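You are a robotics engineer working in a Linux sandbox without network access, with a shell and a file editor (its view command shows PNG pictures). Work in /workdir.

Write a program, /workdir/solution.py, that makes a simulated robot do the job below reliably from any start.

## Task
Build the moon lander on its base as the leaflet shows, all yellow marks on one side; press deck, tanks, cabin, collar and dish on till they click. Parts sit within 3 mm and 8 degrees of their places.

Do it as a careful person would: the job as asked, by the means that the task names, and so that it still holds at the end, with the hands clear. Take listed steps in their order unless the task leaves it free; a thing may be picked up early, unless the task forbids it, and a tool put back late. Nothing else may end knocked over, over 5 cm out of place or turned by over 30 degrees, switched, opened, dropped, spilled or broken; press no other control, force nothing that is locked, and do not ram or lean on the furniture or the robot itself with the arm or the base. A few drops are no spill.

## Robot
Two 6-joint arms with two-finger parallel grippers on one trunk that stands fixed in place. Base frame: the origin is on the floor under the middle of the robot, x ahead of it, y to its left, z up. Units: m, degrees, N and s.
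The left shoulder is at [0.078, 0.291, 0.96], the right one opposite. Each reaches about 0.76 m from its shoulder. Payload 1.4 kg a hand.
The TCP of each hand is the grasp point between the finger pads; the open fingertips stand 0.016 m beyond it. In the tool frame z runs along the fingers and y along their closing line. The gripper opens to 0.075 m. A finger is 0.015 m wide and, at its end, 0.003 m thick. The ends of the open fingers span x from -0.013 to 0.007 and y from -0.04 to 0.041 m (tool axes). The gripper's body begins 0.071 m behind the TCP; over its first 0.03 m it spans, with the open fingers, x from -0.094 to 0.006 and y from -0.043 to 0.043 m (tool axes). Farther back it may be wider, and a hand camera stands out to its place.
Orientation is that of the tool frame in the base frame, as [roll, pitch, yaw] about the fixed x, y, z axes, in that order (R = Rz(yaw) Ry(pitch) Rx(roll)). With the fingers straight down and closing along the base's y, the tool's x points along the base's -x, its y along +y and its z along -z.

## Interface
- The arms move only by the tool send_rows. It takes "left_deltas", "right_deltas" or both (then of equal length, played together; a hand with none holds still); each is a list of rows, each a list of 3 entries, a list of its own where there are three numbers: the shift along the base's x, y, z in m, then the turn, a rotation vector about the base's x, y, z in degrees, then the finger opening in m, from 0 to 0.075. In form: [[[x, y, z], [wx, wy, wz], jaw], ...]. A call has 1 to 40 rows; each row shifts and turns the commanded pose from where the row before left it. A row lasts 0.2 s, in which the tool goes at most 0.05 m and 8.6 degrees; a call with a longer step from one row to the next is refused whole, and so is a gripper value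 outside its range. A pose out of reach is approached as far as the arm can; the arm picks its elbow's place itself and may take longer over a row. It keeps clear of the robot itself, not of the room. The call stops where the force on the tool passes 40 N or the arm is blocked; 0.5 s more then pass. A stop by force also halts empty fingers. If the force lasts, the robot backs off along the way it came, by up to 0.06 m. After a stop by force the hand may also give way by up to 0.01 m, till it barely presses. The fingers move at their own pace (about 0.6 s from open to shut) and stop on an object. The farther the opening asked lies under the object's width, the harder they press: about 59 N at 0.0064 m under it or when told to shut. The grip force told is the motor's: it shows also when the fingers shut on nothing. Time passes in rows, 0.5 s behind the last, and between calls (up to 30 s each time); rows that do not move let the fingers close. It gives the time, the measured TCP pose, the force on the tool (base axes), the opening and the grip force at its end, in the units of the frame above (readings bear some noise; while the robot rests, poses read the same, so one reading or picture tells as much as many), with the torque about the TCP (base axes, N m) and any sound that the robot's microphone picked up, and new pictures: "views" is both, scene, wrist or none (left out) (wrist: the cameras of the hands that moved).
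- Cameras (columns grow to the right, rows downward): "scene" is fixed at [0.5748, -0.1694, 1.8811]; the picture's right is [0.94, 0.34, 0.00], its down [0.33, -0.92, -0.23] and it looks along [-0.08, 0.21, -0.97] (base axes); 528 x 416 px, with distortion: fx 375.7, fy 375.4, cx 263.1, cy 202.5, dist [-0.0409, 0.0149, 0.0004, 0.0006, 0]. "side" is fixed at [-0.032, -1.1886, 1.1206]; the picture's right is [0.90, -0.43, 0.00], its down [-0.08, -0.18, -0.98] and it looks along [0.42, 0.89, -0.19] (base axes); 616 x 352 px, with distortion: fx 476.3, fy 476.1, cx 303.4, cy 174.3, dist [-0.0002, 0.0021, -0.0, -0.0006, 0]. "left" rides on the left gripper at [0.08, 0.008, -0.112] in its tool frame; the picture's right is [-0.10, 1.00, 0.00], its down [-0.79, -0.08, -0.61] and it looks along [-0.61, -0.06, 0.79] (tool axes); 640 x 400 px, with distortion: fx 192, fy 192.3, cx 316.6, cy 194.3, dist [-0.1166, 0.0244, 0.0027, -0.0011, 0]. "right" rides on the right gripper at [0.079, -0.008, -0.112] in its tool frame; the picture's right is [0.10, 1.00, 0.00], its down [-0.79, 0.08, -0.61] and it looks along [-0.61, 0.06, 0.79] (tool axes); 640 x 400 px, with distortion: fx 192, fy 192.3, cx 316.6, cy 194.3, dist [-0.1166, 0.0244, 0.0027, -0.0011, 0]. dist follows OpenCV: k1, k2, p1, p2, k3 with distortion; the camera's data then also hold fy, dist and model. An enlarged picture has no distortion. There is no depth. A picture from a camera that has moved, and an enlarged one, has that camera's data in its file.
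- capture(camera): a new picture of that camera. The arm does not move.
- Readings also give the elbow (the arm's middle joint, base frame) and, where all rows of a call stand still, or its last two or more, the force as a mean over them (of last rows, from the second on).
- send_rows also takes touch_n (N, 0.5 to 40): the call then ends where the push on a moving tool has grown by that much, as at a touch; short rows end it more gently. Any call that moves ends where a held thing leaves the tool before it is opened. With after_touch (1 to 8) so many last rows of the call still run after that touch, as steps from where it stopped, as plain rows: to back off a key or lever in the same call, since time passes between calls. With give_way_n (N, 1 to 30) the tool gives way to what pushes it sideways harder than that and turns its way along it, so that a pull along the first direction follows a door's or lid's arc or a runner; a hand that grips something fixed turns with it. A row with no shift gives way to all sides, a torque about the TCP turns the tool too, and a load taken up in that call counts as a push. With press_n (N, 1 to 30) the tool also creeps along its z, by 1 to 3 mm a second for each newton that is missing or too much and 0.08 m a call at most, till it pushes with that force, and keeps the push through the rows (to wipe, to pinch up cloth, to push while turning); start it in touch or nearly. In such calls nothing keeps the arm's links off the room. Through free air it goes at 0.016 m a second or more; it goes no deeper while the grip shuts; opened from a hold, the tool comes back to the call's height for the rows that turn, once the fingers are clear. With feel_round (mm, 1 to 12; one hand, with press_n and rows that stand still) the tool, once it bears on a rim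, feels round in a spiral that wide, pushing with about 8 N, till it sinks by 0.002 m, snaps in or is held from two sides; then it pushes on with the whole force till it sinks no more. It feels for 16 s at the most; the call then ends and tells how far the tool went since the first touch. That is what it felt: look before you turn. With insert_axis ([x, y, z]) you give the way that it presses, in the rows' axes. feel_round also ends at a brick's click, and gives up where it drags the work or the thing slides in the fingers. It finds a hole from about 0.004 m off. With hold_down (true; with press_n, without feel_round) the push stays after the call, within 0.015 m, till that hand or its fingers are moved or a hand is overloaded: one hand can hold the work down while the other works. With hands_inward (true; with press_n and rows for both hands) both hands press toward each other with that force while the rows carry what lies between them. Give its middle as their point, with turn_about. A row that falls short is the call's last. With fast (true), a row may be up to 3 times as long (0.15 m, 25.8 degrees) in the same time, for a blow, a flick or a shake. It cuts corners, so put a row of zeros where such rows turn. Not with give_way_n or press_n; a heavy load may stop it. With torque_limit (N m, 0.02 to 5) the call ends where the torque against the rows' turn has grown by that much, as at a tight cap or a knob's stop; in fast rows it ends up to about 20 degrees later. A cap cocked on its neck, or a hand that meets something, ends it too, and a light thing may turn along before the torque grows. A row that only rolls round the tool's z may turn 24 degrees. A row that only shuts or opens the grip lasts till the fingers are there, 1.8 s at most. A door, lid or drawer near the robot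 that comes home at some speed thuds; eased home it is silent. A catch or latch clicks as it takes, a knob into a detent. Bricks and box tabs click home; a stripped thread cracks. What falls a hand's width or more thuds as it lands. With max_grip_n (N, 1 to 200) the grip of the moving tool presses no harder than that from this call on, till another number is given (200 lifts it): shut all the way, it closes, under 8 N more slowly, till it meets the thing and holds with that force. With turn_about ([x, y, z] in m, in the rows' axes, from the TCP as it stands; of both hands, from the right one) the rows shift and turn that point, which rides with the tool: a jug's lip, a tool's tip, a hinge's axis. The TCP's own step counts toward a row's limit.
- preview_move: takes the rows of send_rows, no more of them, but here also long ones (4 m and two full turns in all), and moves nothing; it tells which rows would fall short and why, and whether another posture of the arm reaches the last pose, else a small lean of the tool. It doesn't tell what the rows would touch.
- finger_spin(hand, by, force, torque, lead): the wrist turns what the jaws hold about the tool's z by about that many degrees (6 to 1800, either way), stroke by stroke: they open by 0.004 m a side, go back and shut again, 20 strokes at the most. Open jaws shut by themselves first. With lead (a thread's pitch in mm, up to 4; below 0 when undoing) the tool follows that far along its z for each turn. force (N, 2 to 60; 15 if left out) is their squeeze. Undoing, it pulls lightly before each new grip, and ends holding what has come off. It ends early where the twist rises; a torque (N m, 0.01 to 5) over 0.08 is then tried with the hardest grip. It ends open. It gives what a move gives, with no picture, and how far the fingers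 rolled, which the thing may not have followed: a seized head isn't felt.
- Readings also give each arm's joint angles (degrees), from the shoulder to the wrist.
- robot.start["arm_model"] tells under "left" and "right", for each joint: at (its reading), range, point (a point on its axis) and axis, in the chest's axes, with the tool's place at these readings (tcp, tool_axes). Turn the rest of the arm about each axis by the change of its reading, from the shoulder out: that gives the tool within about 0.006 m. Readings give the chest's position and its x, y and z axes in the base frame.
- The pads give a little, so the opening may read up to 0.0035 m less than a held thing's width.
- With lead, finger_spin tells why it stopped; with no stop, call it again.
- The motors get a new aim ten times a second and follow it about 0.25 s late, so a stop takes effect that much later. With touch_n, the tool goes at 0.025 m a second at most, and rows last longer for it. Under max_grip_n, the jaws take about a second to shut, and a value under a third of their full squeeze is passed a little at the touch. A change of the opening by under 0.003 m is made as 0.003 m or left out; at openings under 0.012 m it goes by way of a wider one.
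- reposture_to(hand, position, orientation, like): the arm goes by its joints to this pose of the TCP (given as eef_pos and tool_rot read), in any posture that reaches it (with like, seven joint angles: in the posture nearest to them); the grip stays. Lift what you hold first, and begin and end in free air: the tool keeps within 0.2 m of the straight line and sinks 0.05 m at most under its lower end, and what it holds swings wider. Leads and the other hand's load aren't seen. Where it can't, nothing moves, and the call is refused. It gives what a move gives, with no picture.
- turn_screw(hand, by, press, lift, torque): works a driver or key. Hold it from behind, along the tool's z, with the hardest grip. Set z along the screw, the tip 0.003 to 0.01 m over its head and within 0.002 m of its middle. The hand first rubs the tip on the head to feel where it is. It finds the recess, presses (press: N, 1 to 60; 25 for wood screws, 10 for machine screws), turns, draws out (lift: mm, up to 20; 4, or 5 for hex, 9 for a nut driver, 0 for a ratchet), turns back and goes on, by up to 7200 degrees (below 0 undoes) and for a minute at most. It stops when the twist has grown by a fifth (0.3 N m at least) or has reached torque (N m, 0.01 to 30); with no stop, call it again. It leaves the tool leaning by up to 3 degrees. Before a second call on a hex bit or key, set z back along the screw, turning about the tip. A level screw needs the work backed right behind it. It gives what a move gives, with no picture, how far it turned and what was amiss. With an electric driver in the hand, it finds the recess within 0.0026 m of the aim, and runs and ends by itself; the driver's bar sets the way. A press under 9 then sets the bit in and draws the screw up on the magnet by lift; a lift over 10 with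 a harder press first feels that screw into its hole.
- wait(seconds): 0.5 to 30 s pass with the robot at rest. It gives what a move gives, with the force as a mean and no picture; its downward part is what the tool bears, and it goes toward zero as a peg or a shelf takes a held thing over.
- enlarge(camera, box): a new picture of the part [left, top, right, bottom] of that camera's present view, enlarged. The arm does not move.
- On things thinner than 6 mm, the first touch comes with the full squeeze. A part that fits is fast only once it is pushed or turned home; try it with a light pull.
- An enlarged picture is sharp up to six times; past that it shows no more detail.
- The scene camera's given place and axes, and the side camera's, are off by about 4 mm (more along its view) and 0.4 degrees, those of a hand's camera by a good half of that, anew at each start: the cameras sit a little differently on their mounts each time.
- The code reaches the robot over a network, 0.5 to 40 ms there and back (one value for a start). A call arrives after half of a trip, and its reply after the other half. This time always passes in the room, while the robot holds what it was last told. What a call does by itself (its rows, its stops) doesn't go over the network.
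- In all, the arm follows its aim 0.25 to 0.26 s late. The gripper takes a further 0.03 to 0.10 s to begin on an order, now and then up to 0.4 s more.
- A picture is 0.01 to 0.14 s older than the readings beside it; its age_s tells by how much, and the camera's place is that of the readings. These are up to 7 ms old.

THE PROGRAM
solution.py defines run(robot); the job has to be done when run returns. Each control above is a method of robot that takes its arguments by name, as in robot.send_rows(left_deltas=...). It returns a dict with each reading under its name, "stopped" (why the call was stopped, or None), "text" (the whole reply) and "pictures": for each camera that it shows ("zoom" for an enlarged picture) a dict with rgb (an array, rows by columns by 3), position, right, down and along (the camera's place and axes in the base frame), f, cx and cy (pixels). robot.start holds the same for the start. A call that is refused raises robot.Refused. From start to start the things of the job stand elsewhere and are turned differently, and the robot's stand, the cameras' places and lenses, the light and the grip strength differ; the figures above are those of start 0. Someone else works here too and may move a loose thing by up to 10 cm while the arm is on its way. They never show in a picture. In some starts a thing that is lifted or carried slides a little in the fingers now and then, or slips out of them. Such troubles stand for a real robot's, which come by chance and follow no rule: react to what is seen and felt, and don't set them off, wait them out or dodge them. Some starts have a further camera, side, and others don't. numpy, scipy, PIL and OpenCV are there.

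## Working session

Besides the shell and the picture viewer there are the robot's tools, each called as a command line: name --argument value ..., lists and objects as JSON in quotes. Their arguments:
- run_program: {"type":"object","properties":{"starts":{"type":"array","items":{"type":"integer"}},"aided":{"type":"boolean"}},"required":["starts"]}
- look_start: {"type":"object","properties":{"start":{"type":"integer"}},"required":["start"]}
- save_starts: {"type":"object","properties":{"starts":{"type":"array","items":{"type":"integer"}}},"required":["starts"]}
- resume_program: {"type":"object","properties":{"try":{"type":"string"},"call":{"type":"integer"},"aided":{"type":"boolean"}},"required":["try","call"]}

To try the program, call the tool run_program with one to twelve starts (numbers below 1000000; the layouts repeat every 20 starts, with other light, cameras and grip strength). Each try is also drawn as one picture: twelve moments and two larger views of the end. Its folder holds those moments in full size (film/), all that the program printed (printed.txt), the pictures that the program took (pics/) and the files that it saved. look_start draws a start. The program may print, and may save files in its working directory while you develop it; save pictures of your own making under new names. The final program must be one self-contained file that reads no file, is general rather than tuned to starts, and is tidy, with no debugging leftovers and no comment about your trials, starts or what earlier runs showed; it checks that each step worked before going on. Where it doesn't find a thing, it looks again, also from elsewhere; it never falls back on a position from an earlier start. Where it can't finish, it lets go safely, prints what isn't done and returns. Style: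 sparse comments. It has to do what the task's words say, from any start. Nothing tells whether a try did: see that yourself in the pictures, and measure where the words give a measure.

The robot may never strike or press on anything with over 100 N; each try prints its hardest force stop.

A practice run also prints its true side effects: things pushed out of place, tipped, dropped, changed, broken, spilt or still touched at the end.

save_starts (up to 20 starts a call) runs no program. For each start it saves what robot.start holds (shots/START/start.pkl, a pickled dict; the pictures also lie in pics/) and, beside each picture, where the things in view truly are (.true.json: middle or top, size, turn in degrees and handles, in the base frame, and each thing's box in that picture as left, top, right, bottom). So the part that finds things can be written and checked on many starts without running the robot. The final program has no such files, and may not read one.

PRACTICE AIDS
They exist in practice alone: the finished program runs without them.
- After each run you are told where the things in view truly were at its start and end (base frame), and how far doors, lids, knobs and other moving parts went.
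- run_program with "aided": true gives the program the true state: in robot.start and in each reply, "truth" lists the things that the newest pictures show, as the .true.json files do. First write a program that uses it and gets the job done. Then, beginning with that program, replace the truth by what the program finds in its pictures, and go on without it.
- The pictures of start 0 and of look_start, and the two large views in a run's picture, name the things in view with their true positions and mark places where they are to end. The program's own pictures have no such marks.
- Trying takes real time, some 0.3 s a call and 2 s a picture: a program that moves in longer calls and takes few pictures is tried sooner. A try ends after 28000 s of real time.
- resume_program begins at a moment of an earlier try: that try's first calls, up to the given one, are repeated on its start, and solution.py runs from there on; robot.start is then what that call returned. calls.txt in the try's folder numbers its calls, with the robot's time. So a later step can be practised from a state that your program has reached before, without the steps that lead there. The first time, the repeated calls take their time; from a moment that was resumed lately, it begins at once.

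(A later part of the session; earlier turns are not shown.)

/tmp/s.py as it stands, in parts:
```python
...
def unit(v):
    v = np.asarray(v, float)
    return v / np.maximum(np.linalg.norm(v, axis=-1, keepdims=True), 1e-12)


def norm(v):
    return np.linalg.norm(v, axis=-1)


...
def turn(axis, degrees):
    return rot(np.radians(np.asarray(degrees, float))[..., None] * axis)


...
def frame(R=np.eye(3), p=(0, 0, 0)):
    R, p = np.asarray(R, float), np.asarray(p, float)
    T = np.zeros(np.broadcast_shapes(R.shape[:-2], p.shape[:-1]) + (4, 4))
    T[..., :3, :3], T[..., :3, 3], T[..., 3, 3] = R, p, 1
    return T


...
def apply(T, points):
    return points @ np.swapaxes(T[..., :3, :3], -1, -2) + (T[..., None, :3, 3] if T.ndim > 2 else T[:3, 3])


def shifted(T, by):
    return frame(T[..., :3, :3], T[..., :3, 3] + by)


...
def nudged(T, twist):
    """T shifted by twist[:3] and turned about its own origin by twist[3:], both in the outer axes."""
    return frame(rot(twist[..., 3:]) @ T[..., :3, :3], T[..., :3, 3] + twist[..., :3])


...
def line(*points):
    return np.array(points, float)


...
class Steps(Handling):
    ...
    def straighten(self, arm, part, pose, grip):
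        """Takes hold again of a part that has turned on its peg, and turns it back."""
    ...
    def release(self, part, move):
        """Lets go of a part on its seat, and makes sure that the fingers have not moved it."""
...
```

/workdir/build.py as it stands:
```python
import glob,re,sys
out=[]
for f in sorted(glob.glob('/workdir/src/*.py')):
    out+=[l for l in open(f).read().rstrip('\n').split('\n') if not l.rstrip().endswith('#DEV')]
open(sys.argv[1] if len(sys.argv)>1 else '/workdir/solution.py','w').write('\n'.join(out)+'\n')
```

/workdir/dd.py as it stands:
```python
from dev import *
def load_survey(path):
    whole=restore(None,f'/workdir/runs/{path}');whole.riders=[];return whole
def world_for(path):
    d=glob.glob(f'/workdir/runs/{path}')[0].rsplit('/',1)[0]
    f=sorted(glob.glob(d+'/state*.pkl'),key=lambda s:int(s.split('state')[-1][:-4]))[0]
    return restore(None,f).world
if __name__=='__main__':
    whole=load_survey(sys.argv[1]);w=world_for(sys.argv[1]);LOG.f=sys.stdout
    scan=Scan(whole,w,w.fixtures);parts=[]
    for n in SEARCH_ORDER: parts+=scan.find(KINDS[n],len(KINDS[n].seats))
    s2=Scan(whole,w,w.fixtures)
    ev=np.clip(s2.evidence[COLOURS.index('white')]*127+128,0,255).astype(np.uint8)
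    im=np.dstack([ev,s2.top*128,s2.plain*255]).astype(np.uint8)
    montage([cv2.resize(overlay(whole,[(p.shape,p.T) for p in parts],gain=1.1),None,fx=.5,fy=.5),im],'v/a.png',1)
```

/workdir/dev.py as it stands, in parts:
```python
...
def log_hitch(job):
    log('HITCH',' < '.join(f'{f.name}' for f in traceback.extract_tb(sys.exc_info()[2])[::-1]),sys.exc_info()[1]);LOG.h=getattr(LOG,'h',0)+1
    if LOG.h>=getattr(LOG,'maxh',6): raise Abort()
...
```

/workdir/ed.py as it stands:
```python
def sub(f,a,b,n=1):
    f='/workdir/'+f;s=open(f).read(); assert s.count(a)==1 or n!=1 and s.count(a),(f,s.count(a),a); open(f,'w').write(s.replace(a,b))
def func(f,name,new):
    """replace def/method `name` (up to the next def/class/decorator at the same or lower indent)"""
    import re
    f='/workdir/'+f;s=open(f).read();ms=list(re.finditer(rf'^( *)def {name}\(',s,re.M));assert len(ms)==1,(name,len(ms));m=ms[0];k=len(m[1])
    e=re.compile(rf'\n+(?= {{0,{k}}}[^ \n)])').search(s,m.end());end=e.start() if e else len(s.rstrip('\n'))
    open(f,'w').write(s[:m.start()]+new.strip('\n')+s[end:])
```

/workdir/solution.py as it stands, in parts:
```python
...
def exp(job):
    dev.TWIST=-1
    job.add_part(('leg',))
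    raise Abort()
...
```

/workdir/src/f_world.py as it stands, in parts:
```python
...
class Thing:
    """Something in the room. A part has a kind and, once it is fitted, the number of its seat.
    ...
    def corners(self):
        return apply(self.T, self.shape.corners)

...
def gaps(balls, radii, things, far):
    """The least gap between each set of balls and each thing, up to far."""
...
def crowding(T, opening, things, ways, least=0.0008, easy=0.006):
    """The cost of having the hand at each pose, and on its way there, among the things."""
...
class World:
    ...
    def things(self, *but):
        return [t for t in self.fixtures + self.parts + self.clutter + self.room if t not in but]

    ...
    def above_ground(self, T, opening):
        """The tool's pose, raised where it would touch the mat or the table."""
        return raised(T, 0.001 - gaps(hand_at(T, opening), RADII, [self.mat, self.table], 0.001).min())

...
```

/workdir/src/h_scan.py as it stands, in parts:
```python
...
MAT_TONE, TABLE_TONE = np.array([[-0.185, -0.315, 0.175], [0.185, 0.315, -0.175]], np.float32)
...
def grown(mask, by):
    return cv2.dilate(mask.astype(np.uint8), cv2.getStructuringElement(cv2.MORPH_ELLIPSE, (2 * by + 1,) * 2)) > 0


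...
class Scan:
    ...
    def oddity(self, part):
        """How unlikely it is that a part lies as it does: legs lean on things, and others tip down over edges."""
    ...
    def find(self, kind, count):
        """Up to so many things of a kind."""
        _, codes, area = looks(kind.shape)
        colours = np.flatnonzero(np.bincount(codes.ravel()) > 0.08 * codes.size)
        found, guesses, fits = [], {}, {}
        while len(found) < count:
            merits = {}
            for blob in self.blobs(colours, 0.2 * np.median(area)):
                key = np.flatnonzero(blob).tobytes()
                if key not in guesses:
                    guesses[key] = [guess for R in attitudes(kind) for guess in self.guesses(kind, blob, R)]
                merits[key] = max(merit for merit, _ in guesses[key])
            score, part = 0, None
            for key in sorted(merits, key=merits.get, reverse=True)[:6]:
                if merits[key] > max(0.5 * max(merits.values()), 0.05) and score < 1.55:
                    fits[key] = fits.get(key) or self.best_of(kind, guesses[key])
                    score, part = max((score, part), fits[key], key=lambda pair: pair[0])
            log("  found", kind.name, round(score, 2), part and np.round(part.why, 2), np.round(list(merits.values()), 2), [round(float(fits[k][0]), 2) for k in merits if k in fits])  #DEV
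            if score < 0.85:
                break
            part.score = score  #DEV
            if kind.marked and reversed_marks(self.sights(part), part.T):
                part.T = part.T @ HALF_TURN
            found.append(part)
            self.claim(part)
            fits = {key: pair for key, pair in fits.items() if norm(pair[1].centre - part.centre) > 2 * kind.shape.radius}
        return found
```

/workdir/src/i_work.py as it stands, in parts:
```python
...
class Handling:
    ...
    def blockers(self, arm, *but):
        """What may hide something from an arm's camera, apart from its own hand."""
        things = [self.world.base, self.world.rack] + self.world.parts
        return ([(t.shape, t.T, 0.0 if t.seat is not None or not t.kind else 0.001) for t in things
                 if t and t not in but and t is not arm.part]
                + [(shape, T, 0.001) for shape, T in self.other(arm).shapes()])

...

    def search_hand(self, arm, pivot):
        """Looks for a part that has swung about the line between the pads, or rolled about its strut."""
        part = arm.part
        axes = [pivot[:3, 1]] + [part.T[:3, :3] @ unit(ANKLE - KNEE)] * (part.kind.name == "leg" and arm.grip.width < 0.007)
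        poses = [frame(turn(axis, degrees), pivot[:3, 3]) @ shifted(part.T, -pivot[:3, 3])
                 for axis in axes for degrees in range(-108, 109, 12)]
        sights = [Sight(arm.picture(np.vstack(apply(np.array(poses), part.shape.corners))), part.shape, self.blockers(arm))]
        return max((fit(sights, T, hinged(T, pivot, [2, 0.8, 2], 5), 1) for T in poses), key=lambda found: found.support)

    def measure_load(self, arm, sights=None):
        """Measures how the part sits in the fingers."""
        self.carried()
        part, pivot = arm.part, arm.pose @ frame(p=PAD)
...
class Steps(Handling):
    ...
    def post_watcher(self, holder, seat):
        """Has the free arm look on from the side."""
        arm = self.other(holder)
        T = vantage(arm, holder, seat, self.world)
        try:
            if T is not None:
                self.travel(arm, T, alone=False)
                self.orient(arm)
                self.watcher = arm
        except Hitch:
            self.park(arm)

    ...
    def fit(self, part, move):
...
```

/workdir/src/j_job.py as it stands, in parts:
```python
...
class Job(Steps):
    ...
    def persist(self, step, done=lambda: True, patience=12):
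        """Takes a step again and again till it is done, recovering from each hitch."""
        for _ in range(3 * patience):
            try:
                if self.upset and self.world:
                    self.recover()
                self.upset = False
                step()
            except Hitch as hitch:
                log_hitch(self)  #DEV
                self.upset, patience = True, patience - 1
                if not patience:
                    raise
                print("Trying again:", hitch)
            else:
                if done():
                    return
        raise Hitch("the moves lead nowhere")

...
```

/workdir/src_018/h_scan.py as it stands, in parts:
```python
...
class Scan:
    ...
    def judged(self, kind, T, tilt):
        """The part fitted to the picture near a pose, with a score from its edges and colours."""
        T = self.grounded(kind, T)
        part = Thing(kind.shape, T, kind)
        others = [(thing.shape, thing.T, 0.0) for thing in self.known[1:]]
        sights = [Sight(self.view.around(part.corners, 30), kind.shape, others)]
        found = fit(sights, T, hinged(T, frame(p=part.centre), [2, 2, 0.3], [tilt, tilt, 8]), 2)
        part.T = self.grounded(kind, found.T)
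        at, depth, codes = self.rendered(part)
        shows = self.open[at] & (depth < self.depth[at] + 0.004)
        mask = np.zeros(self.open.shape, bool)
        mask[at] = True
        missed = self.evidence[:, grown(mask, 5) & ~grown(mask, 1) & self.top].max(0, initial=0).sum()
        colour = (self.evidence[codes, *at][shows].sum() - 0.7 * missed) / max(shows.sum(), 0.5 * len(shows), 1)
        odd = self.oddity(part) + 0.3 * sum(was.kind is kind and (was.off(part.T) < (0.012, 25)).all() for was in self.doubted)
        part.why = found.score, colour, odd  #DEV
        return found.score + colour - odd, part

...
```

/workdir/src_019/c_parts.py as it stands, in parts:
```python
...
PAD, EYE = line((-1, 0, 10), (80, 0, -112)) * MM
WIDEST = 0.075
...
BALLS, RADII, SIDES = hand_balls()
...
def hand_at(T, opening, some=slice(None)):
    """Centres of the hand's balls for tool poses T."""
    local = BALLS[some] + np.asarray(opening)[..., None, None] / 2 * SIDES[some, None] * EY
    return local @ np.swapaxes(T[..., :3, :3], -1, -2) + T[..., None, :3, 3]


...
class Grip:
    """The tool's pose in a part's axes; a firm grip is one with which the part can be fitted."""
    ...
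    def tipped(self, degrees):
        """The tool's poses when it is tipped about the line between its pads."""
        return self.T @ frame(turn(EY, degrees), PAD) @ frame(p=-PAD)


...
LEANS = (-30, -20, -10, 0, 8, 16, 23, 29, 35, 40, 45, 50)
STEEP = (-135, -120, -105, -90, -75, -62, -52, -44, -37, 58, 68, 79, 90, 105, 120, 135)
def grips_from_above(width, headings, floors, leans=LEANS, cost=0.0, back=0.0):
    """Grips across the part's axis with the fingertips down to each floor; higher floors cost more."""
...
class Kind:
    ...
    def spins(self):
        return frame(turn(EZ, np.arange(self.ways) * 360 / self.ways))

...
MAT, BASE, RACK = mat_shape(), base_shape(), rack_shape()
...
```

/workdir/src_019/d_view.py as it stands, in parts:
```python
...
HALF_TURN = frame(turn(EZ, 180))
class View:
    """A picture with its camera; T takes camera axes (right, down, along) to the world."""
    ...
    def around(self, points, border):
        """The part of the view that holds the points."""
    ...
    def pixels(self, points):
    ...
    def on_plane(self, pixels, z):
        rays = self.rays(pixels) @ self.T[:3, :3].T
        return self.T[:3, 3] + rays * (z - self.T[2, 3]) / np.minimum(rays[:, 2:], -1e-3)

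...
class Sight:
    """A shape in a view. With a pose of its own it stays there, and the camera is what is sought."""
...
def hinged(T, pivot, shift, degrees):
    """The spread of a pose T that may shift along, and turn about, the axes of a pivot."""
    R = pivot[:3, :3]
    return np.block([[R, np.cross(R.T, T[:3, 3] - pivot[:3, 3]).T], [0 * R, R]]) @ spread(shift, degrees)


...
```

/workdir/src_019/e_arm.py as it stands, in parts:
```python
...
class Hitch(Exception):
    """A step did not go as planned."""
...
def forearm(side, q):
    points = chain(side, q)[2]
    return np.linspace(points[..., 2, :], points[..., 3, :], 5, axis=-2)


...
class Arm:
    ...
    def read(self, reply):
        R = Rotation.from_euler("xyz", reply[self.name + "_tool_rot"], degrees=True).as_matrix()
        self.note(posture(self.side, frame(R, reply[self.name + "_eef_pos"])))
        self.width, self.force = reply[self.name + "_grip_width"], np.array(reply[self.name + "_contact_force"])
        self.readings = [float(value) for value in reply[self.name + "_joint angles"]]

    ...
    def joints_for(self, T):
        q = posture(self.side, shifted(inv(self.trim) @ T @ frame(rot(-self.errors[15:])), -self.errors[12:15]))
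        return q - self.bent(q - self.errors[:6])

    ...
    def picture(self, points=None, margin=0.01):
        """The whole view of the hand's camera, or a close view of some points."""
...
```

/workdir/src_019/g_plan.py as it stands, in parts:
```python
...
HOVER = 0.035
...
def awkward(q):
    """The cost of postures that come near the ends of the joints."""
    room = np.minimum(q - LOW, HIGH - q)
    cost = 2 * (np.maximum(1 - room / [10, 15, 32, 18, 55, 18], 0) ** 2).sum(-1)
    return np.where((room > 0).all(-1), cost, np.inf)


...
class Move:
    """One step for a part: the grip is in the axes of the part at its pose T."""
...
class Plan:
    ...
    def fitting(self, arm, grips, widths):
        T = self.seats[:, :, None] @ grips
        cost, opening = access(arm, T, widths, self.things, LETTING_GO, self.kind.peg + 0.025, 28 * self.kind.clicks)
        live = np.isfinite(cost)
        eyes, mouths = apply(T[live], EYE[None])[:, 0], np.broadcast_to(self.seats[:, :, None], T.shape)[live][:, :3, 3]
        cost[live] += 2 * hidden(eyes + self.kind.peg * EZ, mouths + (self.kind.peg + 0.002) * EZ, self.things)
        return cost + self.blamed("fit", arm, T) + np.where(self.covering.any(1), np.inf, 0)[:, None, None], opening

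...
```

```bash
cd /workdir && for n in 549 1519 1542 1582 1850 1921 1988 2118 2135 2144; do sed -n ${n}p /tmp/s.py; done; awk 'length>120' /tmp/s.py | wc -l; sleep 500; paste -d'\n' <(sed -n '22,$p' /tmp/rg_old.txt) <(sed -n '22,$p' /tmp/rg_new.txt)
```

```text
                for centre, closing, width in self.pinches for side in (1, -1) for off in line((0, 0, 0), (0, 0, 2.5), (4.5, 0, 1))
            own = crowding(T[k], np.minimum(width[k] + 0.008, WIDEST), [Thing(self.kind.shape, places[same[0]])], ways, easy=0.003)
            self.onward = np.min([self.regrips[arm] + self.costs + (0 if self.aside else self.value[arm]) for arm in self.arms], (0, 2))
            yield Move("set down", cost[k], arm, self.places[k[0]] @ self.kind.spins[k[1]], replace(grip, T=tipped[k[2]]), opening[k])
            if all(angle(R[k].T[axes], U[:3, :3].T[axes]).max() > 16 + 12 * kind.round or norm(apply(U, shape.centre) - centres[k]) > 0.008
        a, b = max(zip(hull, np.roll(hull, 1, 0)), key=lambda ends: min(abs((ends[0] - ends[1])[1]), 0.12) - (ends[0] + ends[1])[0] / 4)
            gap = np.minimum(gaps(at, radii, things, 0.03), gaps(forearm(arm.side, tested), np.full(5, 0.045), things, 0.03)).min(1)
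        gap = gaps(hand_at(T, arm.width) + ways[:, None, None] * np.linspace(0.002, HOVER, 12)[:, None, None], RADII, things, 0.005)
        cost = crowding(T, np.full(3, move.opening), self.world.things(part), np.zeros((1, 3, 3))) + awkward(move.arm.joints_for(T))
            part.T, move = part.T @ HALF_TURN, replace(move, T=move.T @ HALF_TURN, grip=replace(move.grip, T=HALF_TURN @ move.grip.T))
34
017_start55 7 S 16 mean 1.61 low [1.35 1.37 1.39] bad [] leaflet 1 18
017_start55 7 S 16 mean 1.6 low [1.33 1.36 1.39] bad [] leaflet 1 17
017_start55 98 H 13 mean 1.29 low [0.91 1.02 1.1 ] bad [] leaflet 1 33
017_start55 98 H 15 mean 1.55 low [1.26 1.31 1.32] bad [] leaflet 1 19
017_start56 106 H 11 mean 1.37 low [0.9  0.97 1.15] bad [('dish', 691, 0, 0.97), ('white tank', 325, 93, 0.9)] leaflet 0 42
017_start56 106 H 15 mean 1.55 low [1.26 1.29 1.3 ] bad [] leaflet 1 27
017_start56 135 H 9 mean 1.35 low [1.06 1.2  1.21] bad [] leaflet 0 40
017_start56 135 H 16 mean 1.38 low [1.03 1.04 1.06] bad [] leaflet 1 31
017_start56 157 H 10 mean 1.41 low [1.   1.05 1.22] bad [('dish', 443, 0, 1.0), ('orange tank', 24, 0, 1.46)] leaflet 1 39
017_start56 157 H 16 mean 1.48 low [1.01 1.06 1.25] bad [('orange tank', 24, 0, 1.47)] leaflet 1 31
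017_start56 6 S 16 mean 1.55 low [1.36 1.36 1.44] bad [] leaflet 1 19
017_start56 6 S 16 mean 1.55 low [1.37 1.38 1.44] bad [] leaflet 1 17
017_start56 65 H 10 mean 1.31 low [0.88 0.95 1.09] bad [('dish', 493, 0, 0.95), ('white tank', 185, 92, 0.88)] leaflet 0 38
017_start56 65 H 16 mean 1.49 low [1.13 1.18 1.39] bad [] leaflet 1 31
017_start58 104 H 10 mean 1.31 low [0.86 0.87 0.89] bad [('orange tank', 20, 0, 1.44)] leaflet 0 32
017_start58 104 H 16 mean 1.55 low [1.02 1.19 1.22] bad [('orange tank', 19, 0, 1.71), ('leg', 353, 73, 1.02)] leaflet 1 23
017_start58 126 H 13 mean 1.25 low [0.86 0.89 1.  ] bad [('dish', 38, 175, 0.86)] leaflet 1 36
017_start58 126 H 16 mean 1.39 low [0.99 1.08 1.19] bad [('dish', 38, 176, 0.99)] leaflet 1 28
017_start58 147 H 11 mean 1.28 low [0.88 0.96 0.99] bad [('dish', 8, 61, 0.88), ('orange tank', 25, 0, 1.36)] leaflet 1 29
017_start58 147 H 16 mean 1.53 low [1.09 1.2  1.34] bad [('orange tank', 24, 0, 1.56), ('white tank', 4, 93, 1.09)] leaflet 1 28
017_start58 6 S 16 mean 1.56 low [1.25 1.36 1.42] bad [] leaflet 1 17
017_start58 6 S 16 mean 1.55 low [1.23 1.35 1.42] bad [] leaflet 1 17
017_start58 64 H 13 mean 1.28 low [0.95 0.99 1.06] bad [('orange tank', 17, 0, 1.3)] leaflet 1 38
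017_start58 64 H 16 mean 1.49 low [1.16 1.22 1.27] bad [('orange tank', 17, 0, 1.44)] leaflet 1 28
018_start43 7 S 16 mean 1.56 low [1.21 1.28 1.3 ] bad [] leaflet 1 15
018_start43 7 S 16 mean 1.56 low [1.22 1.28 1.29] bad [] leaflet 1 16
018_start44 6 S 16 mean 1.5 low [1.22 1.26 1.37] bad [] leaflet 1 20
018_start44 6 S 16 mean 1.56 low [1.25 1.33 1.42] bad [] leaflet 1 17
018_start46 6 S 16 mean 1.5 low [0.96 1.34 1.35] bad [] leaflet 1 19
018_start46 6 S 16 mean 1.51 low [1.   1.35 1.35] bad [] leaflet 1 20
018_start54 6 S 16 mean 1.57 low [1.21 1.31 1.32] bad [] leaflet 1 17
018_start54 6 S 16 mean 1.57 low [1.17 1.27 1.28] bad [] leaflet 1 16
018_start65 6 S 16 mean 1.6 low [1.28 1.49 1.5 ] bad [] leaflet 1 16
018_start65 6 S 16 mean 1.61 low [1.31 1.46 1.49] bad [] leaflet 1 17
018_start76 6 S 16 mean 1.56 low [1.17 1.4  1.4 ] bad [] leaflet 1 17
018_start76 6 S 16 mean 1.56 low [1.17 1.4  1.4 ] bad [] leaflet 1 17
018_start78 6 S 16 mean 1.53 low [1.21 1.24 1.37] bad [] leaflet 1 18
018_start78 6 S 16 mean 1.53 low [1.21 1.24 1.38] bad [] leaflet 1 17
019_start47 6 S 16 mean 1.55 low [1.26 1.43 1.45] bad [] leaflet 1 18
019_start47 6 S 16 mean 1.56 low [1.26 1.43 1.47] bad [] leaflet 1 18
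019_start50 6 S 16 mean 1.62 low [1.38 1.5  1.5 ] bad [] leaflet 1 17
019_start50 6 S 16 mean 1.61 low [1.38 1.51 1.51] bad [] leaflet 1 17
019_start59 6 S 16 mean 1.57 low [1.03 1.37 1.47] bad [('leg', 4, -8, 1.37)] leaflet 1 20
019_start59 6 S 16 mean 1.56 low [1.01 1.36 1.46] bad [('leg', 4, -8, 1.36)] leaflet 1 17
019_start62 6 S 16 mean 1.57 low [1.22 1.31 1.37] bad [] leaflet 1 15
019_start62 6 S 16 mean 1.57 low [1.21 1.32 1.38] bad [] leaflet 1 16

019_start64 6 S 16 mean 1.57 low [1.35 1.36 1.39] bad [('leg', 5, -9, 1.36)] leaflet 1 16

019_start74 39 H 15 mean 1.55 low [1.03 1.23 1.27] bad [] leaflet 1 21

019_start74 57 H 16 mean 1.49 low [0.86 1.07 1.15] bad [] leaflet 1 20

019_start74 6 S 15 mean 1.57 low [1.09 1.18 1.35] bad [] leaflet 1 17

019_start74 72 H 15 mean 1.53 low [1.03 1.07 1.24] bad [] leaflet 1 28

019_start74 85 H 16 mean 1.6 low [1.21 1.29 1.35] bad [] leaflet 1 26

019_start85 6 S 16 mean 1.59 low [1.32 1.44 1.44] bad [] leaflet 1 18
```

```bash
cd /workdir && pkill -f rg.py
python build.py /tmp/s.py; awk 'length>120 {print FILENAME": "FNR": "$0}' src/*.py | grep -v '#DEV'
```

```text
src/c_parts.py: 113:         grips.append(Grip(frame(R, np.multiply(centre, MM) - R @ PAD), width * MM, cost + ((lean - 10) / 45) ** 2, firm))
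src/c_parts.py: 181:                 for centre, closing, width in self.pinches for side in (1, -1) for off in line((0, 0, 0), (0, 0, 2.5), (4.5, 0, 1))
src/c_parts.py: 217:     Kind("dish", dish_shape(), 24, "collar", [seat(13.15)], 8.05 * MM, True, grips_from_above(38, (0,), (11,), LEANS + STEEP),
src/d_view.py: 38:         view.rgb = cv2.resize(self.rgb[:2 * view.size[1], :2 * view.size[0]], view.size.tolist(), interpolation=cv2.INTER_AREA)
src/d_view.py: 245:         if len(chosen) < keep and all(max(norm(np.tensordot(t - u, f[3], 1)).mean() for f in flows) > 3 for u in chosen):
src/e_arm.py: 298:             if norm(miss[:3]) < within + 0.0003 * attempt and np.degrees(norm(miss[3:])) < 2 + 0.2 * attempt or attempt == tries:
src/f_world.py: 80:     """What is known of the table: its fixtures, the parts, and what merely is in the way, as the robot's stand and the wall."""
src/g_plan.py: 108:         shown = np.sum((lens.pixels(apply(T, points) + MM * sight) - uv) * normal, 1) ** 2 @ np.exp(-norm(points) / 0.04)
src/g_plan.py: 144:                 self.value[arm][firm > 0] = self.fitting(arm, self.grips[firm > 0], self.widths[firm > 0])[0].min((0, 1))
src/g_plan.py: 152:                 cost += 2 * np.exp(-norm(T[..., :3, 3] - U[:3, 3]) / 0.03 - norm(norm(T[..., :3, :3] - U[:3, :3])) / 0.6)
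src/g_plan.py: 173:             own = crowding(T[k], np.minimum(width[k] + 0.008, WIDEST), [Thing(self.kind.shape, places[same[0]])], ways, easy=0.003)
src/g_plan.py: 189:             self.regrips = {arm: self.reaching(arm, self.places, self.grips, self.widths)[0].min(1) for arm in self.arms}
src/g_plan.py: 196:             self.onward = np.min([self.regrips[arm] + self.costs + (0 if self.aside else self.value[arm]) for arm in self.arms], (0, 2))
src/g_plan.py: 236:             yield Move("set down", cost[k], arm, self.places[k[0]] @ self.kind.spins[k[1]], replace(grip, T=tipped[k[2]]), opening[k])
src/h_find.py: 48:         close = View(robot("enlarge", camera=camera, box=[int(v) for v in np.r_[corner, corner + tile]])["pictures"]["zoom"])
src/h_scan.py: 102:         tones -= (np.median(tones[shown & grown(mat, 25) & (codes == 0)], 0) - TABLE_TONE) * np.float32([0.5, 0.85, 0.85])
src/h_scan.py: 177:             twist = rng.normal(size=(len(R), 24, 6)) * size * [0.002, 0.002, 0, tilt, tilt, 0.09] * rng.random((len(R), 24, 1))
src/h_scan.py: 180:             merit = self.merit(kind, T[..., :3, :3].reshape(-1, 3, 3), T[..., :3, 3].reshape(-1, 1, 3), 1.0).reshape(len(R), -1)
src/h_scan.py: 185:             if all(angle(R[k].T[axes], U[:3, :3].T[axes]).max() > 16 + 12 * kind.round or norm(apply(U, shape.centre) - centres[k]) > 0.008
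src/h_scan.py: 191:         """The pose moved along the line of sight onto a free seat, or else to the lowest place that has room for the part."""
src/h_scan.py: 217:         return [Sight(self.view.around(part.corners, 30), part.shape, [(thing.shape, thing.T, 0.0) for thing in self.known[1:]])]
src/h_scan.py: 231:         odd = self.oddity(part) + 0.3 * sum(was.kind is kind and (was.off(part.T) < (0.012, 25)).all() for was in self.doubted)
src/h_scan.py: 251:         white[rows, columns] = apply(inv(mat), self.small.on_plane(np.c_[columns, rows], mat[2, 3]))[:, 0] > MAT.high[0] + 0.01
src/h_scan.py: 258:         a, b = max(zip(hull, np.roll(hull, 1, 0)), key=lambda ends: min(abs((ends[0] - ends[1])[1]), 0.12) - (ends[0] + ends[1])[0] / 4)
src/h_scan.py: 288:             fits = {key: pair for key, pair in fits.items() if norm(pair[1].centre - part.centre) > 2 * kind.shape.radius}
src/i_work.py: 34:             path = np.vstack([corners[:1]] + [np.linspace(a, b, int((abs(b - a) / [4.5, 2.8, 4, 7, 7, 8]).max()) + 2)[1:]
src/i_work.py: 38:             gap = np.minimum(gaps(at, radii, things, 0.03), gaps(forearm(arm.side, tested), np.full(5, 0.045), things, 0.03)).min(1)
src/i_work.py: 118:         axes = [pivot[:3, 1]] + [part.T[:3, :3] @ unit(ANKLE - KNEE)] * (part.kind.name == "leg" and arm.grip.width < 0.007)
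src/i_work.py: 121:         sights = [Sight(arm.picture(np.vstack(apply(np.array(poses), part.shape.corners))), part.shape, self.blockers(arm))]
src/i_work.py: 122:         return max((fit(sights, T, hinged(T, pivot, [2, 0.8, 2], 5), 1) for T in poses), key=lambda found: found.support)
src/i_work.py: 171:         gap = gaps(hand_at(T, arm.width) + ways[:, None, None] * np.linspace(0.002, HOVER, 12)[:, None, None], RADII, things, 0.005)
src/i_work.py: 188:         T = np.array([self.world.above_ground(nudged(goal, share * back) @ frame(p=-PAD), move.opening) for share in shares])
src/i_work.py: 189:         cost = crowding(T, np.full(3, move.opening), self.world.things(part), np.zeros((1, 3, 3))) + awkward(move.arm.joints_for(T))
src/i_work.py: 198:             part.T, move = part.T @ HALF_TURN, replace(move, T=move.T @ HALF_TURN, grip=replace(move.grip, T=HALF_TURN @ move.grip.T))
```

```bash
cd /workdir && cat > /tmp/e.py <<'EOF'
import sys;sys.path.insert(0,'/workdir')
from ed import *
sub('src/c_parts.py','''        grips.append(Grip(frame(R, np.multiply(centre, MM) - R @ PAD), width * MM, cost + ((lean - 10) / 45) ** 2, firm))''',
'''        T = frame(R, np.multiply(centre, MM) - R @ PAD)
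        grips.append(Grip(T, width * MM, cost + ((lean - 10) / 45) ** 2, firm))''')
sub('src/c_parts.py','''for side in (1, -1) for off in line((0, 0, 0), (0, 0, 2.5), (4.5, 0, 1))''','''for side in (1, -1)
                for off in line((0, 0, 0), (0, 0, 2.5), (4.5, 0, 1))''')
sub('src/c_parts.py','''8.05 * MM, True, grips_from_above(38, (0,), (11,), LEANS + STEEP),
''','''8.05 * MM, True,
         grips_from_above(38, (0,), (11,), LEANS + STEEP),
''')
sub('src/d_view.py','''        view.rgb = cv2.resize(self.rgb[:2 * view.size[1], :2 * view.size[0]], view.size.tolist(), interpolation=cv2.INTER_AREA)''',
'''        width, height = view.size.tolist()
        view.rgb = cv2.resize(self.rgb[:2 * height, :2 * width], (width, height), interpolation=cv2.INTER_AREA)''')
sub('src/d_view.py','''        if len(chosen) < keep and all(max(norm(np.tensordot(t - u, f[3], 1)).mean() for f in flows) > 3 for u in chosen):''',
'''        apart = (max(norm(np.tensordot(t - u, flow, 1)).mean() for *_, flow in flows) > 3 for u in chosen)
        if len(chosen) < keep and all(apart):''')
sub('src/e_arm.py','''            if norm(miss[:3]) < within + 0.0003 * attempt and np.degrees(norm(miss[3:])) < 2 + 0.2 * attempt or attempt == tries:''',
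'''            near = norm(miss[:3]) < within + 0.0003 * attempt and np.degrees(norm(miss[3:])) < 2 + 0.2 * attempt
            if near or attempt == tries:''')
sub('src/e_arm.py','''        self.width, self.force = reply[self.name + "_grip_width"], np.array(reply[self.name + "_contact_force"])''',
'''        self.width = reply[self.name + "_grip_width"]
        self.force = np.array(reply[self.name + "_contact_force"])  #DEV''')
sub('src/f_world.py','its fixtures, the parts, and what merely is in the way, as the robot\'s stand and the wall."""','its fixtures, the parts, and what merely is in the way."""')
sub('src/g_plan.py','''        shown = np.sum((lens.pixels(apply(T, points) + MM * sight) - uv) * normal, 1) ** 2 @ np.exp(-norm(points) / 0.04)''',
'''        across = np.sum((lens.pixels(apply(T, points) + MM * sight) - uv) * normal, 1)
        shown = across ** 2 @ np.exp(-norm(points) / 0.04)''')
sub('src/g_plan.py','''                self.value[arm][firm > 0] = self.fitting(arm, self.grips[firm > 0], self.widths[firm > 0])[0].min((0, 1))''',
'''                cost, _ = self.fitting(arm, self.grips[firm > 0], self.widths[firm > 0])
                self.value[arm][firm > 0] = cost.min((0, 1))''')
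sub('src/g_plan.py','''                cost += 2 * np.exp(-norm(T[..., :3, 3] - U[:3, 3]) / 0.03 - norm(norm(T[..., :3, :3] - U[:3, :3])) / 0.6)''',
'''                apart = T - U
                cost += 2 * np.exp(-norm(apart[..., :3, 3]) / 0.03 - norm(norm(apart[..., :3, :3])) / 0.6)''')
sub('src/g_plan.py','''            own = crowding(T[k], np.minimum(width[k] + 0.008, WIDEST), [Thing(self.kind.shape, places[same[0]])], ways, easy=0.003)''',
'''            lying = Thing(self.kind.shape, places[same[0]])
            own = crowding(T[k], np.minimum(width[k] + 0.008, WIDEST), [lying], ways, easy=0.003)''')
sub('src/g_plan.py','''self.grips, self.widths)[0].min(1) for arm in self.arms}''','''self.grips, self.widths)[0].min(1)
                            for arm in self.arms}''')
sub('src/g_plan.py','''(0 if self.aside else self.value[arm]) for arm in self.arms], (0, 2))''','''(0 if self.aside else self.value[arm])
                                  for arm in self.arms], (0, 2))''')
sub('src/g_plan.py','''            yield Move("set down", cost[k], arm, self.places[k[0]] @ self.kind.spins[k[1]], replace(grip, T=tipped[k[2]]), opening[k])''',
'''            place = self.places[k[0]] @ self.kind.spins[k[1]]
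            yield Move("set down", cost[k], arm, place, replace(grip, T=tipped[k[2]]), opening[k])''')
sub('src/h_find.py','''        close = View(robot("enlarge", camera=camera, box=[int(v) for v in np.r_[corner, corner + tile]])["pictures"]["zoom"])
        (left, top), (right, bottom) = corner.astype(int), (corner + tile).astype(int)''',
'''        left, top, right, bottom = box = [int(v) for v in np.r_[corner, corner + tile]]
        close = View(robot("enlarge", camera=camera, box=box)["pictures"]["zoom"])''')
sub('src/h_scan.py','''        tones -= (np.median(tones[shown & grown(mat, 25) & (codes == 0)], 0) - TABLE_TONE) * np.float32([0.5, 0.85, 0.85])''',
'''        table = grown(mat, 25) & (codes == 0)
        tones -= (np.median(tones[shown & table], 0) - TABLE_TONE) * np.float32([0.5, 0.85, 0.85])''')
sub('src/h_scan.py','''            twist = rng.normal(size=(len(R), 24, 6)) * size * [0.002, 0.002, 0, tilt, tilt, 0.09] * rng.random((len(R), 24, 1))
            twist[:, 0] = 0
            T = nudged(frame(R, centres)[:, None], twist)
            merit = self.merit(kind, T[..., :3, :3].reshape(-1, 3, 3), T[..., :3, 3].reshape(-1, 1, 3), 1.0).reshape(len(R), -1)
            T = T[np.arange(len(R)), merit.argmax(1)]
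''','''            twist = rng.normal(size=(len(R), 24, 6)) * size * [0.002, 0.002, 0, tilt, tilt, 0.09]
            twist *= rng.random((len(R), 24, 1))
            twist[:, 0] = 0
            T = nudged(frame(R, centres)[:, None], twist).reshape(-1, 4, 4)
            merit = self.merit(kind, T[:, :3, :3], T[:, None, :3, 3], 1.0).reshape(len(R), 24)
            T = T[24 * np.arange(len(R)) + merit.argmax(1)]
''')
sub('src/h_scan.py','''16 + 12 * kind.round or norm(apply(U, shape.centre) - centres[k]) > 0.008
                   for _, U in chosen):''','''16 + 12 * kind.round
                   or norm(apply(U, shape.centre) - centres[k]) > 0.008 for _, U in chosen):''')
sub('src/h_scan.py','or else to the lowest place that has room for the part."""','or else as low as there is room for the part."""')
sub('src/h_scan.py','''        return [Sight(self.view.around(part.corners, 30), part.shape, [(thing.shape, thing.T, 0.0) for thing in self.known[1:]])]''',
'''        others = [(thing.shape, thing.T, 0.0) for thing in self.known[1:]]
        return [Sight(self.view.around(part.corners, 30), part.shape, others)]''')
sub('src/h_scan.py','''        odd = self.oddity(part) + 0.3 * sum(was.kind is kind and (was.off(part.T) < (0.012, 25)).all() for was in self.doubted)''',
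'''        doubts = sum(was.kind is kind and (was.off(part.T) < (0.012, 25)).all() for was in self.doubted)
        odd = self.oddity(part) + 0.3 * doubts''')
sub('src/h_scan.py','''        white[rows, columns] = apply(inv(mat), self.small.on_plane(np.c_[columns, rows], mat[2, 3]))[:, 0] > MAT.high[0] + 0.01''',
'''        points = apply(inv(mat), self.small.on_plane(np.c_[columns, rows], mat[2, 3]))
        white[rows, columns] = points[:, 0] > MAT.high[0] + 0.01''')
sub('src/h_scan.py','''        a, b = max(zip(hull, np.roll(hull, 1, 0)), key=lambda ends: min(abs((ends[0] - ends[1])[1]), 0.12) - (ends[0] + ends[1])[0] / 4)''',
'''        after = np.roll(hull, 1, 0)
        foot = (np.minimum(abs(hull - after)[:, 1], 0.12) - (hull + after)[:, 0] / 4).argmax()
        a, b = hull[foot], after[foot]''')
sub('src/h_scan.py','''for key, pair in fits.items() if norm(''','''for key, pair in fits.items()
                    if norm(''')
sub('src/i_work.py','''            path = np.vstack([corners[:1]] + [np.linspace(a, b, int((abs(b - a) / [4.5, 2.8, 4, 7, 7, 8]).max()) + 2)[1:]''',
'''            path = np.vstack([corners[:1]] + [np.linspace(a, b, int((abs(b - a) / PACE).max()) + 2)[1:]''')
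sub('src/e_arm.py','''SLOP = ''','''PACE = np.array([4.5, 2.8, 4, 7, 7, 8])
SLOP = ''')
sub('src/i_work.py','''            gap = np.minimum(gaps(at, radii, things, 0.03), gaps(forearm(arm.side, tested), np.full(5, 0.045), things, 0.03)).min(1)''',
'''            gap = np.minimum(gaps(at, radii, things, 0.03),
                             gaps(forearm(arm.side, tested), np.full(5, 0.045), things, 0.03)).min(1)''')
func('src/i_work.py','search_hand','''
    def search_hand(self, arm, pivot):
        """Looks for a part that has swung about the line between the pads, or rolled about its strut."""
        part, axes = arm.part, [pivot[:3, 1]]
        if part.kind.name == "leg" and arm.grip.width < 0.007:
            axes.append(part.T[:3, :3] @ unit(ANKLE - KNEE))
        poses = [frame(turn(axis, degrees), pivot[:3, 3]) @ shifted(part.T, -pivot[:3, 3])
                 for axis in axes for degrees in range(-108, 109, 12)]
        view = arm.picture(np.vstack(apply(np.array(poses), part.shape.corners)))
        sights = [Sight(view, part.shape, self.blockers(arm))]
        return max((fit(sights, T, hinged(T, pivot, [2, 0.8, 2], 5), 1) for T in poses), key=lambda f: f.support)
''')
sub('src/i_work.py','''        gap = gaps(hand_at(T, arm.width) + ways[:, None, None] * np.linspace(0.002, HOVER, 12)[:, None, None], RADII, things, 0.005)''',
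'''        shifts = ways[:, None, None] * np.linspace(0.002, HOVER, 12)[:, None, None]
        gap = gaps(hand_at(T, arm.width) + shifts, RADII, things, 0.005)''')
sub('src/i_work.py','''        T = np.array([self.world.above_ground(nudged(goal, share * back) @ frame(p=-PAD), move.opening) for share in shares])
        cost = crowding(T, np.full(3, move.opening), self.world.things(part), np.zeros((1, 3, 3))) + awkward(move.arm.joints_for(T))
''','''        T = np.array([self.world.above_ground(U, move.opening)
                      for U in nudged(goal, np.outer(shares, back)) @ frame(p=-PAD)])
        cost = crowding(T, np.full(3, move.opening), self.world.things(part), np.zeros((1, 3, 3)))
        cost += awkward(move.arm.joints_for(T))
''')
sub('src/i_work.py','''            part.T, move = part.T @ HALF_TURN, replace(move, T=move.T @ HALF_TURN, grip=replace(move.grip, T=HALF_TURN @ move.grip.T))''',
'''            part.T = part.T @ HALF_TURN
            move = replace(move, T=move.T @ HALF_TURN, grip=replace(move.grip, T=HALF_TURN @ move.grip.T))''')
sub('src/j_job.py','''            except Hitch as hitch:
                log_hitch(self)  #DEV
                self.upset, patience = True, patience - 1
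                if not patience:
                    raise
''','''            except (Hitch, ValueError) as hitch:
                log_hitch(self)  #DEV
                self.upset, patience = True, patience - 1
                if not patience:
                    raise Hitch(hitch) from None
''')
sub('src/j_job.py','''        except Hitch:
            self.failed.append''','''        except (Hitch, ValueError):
            self.failed.append''')
EOF
python /tmp/e.py && python build.py && python lint.py solution.py && awk 'length>120' solution.py; python rg.py src 0 1 '019_start74.*survey(6|85)\.'; python p3.py "[54]" | tail -20
```

```text
unused globals ['run']
unused method Steps pick
unused method Steps set_down
unused method Steps hand_over
unused method Steps fit
long []
lines 2606
019_start74 6 S 15 mean 1.57 low [1.09 1.18 1.35] bad [] leaflet 1 19
019_start74 85 H 16 mean 1.6 low [1.21 1.29 1.35] bad [] leaflet 1 26
54 [0.49 0.09] le96:pR10-sR-pR-fR0/50
```

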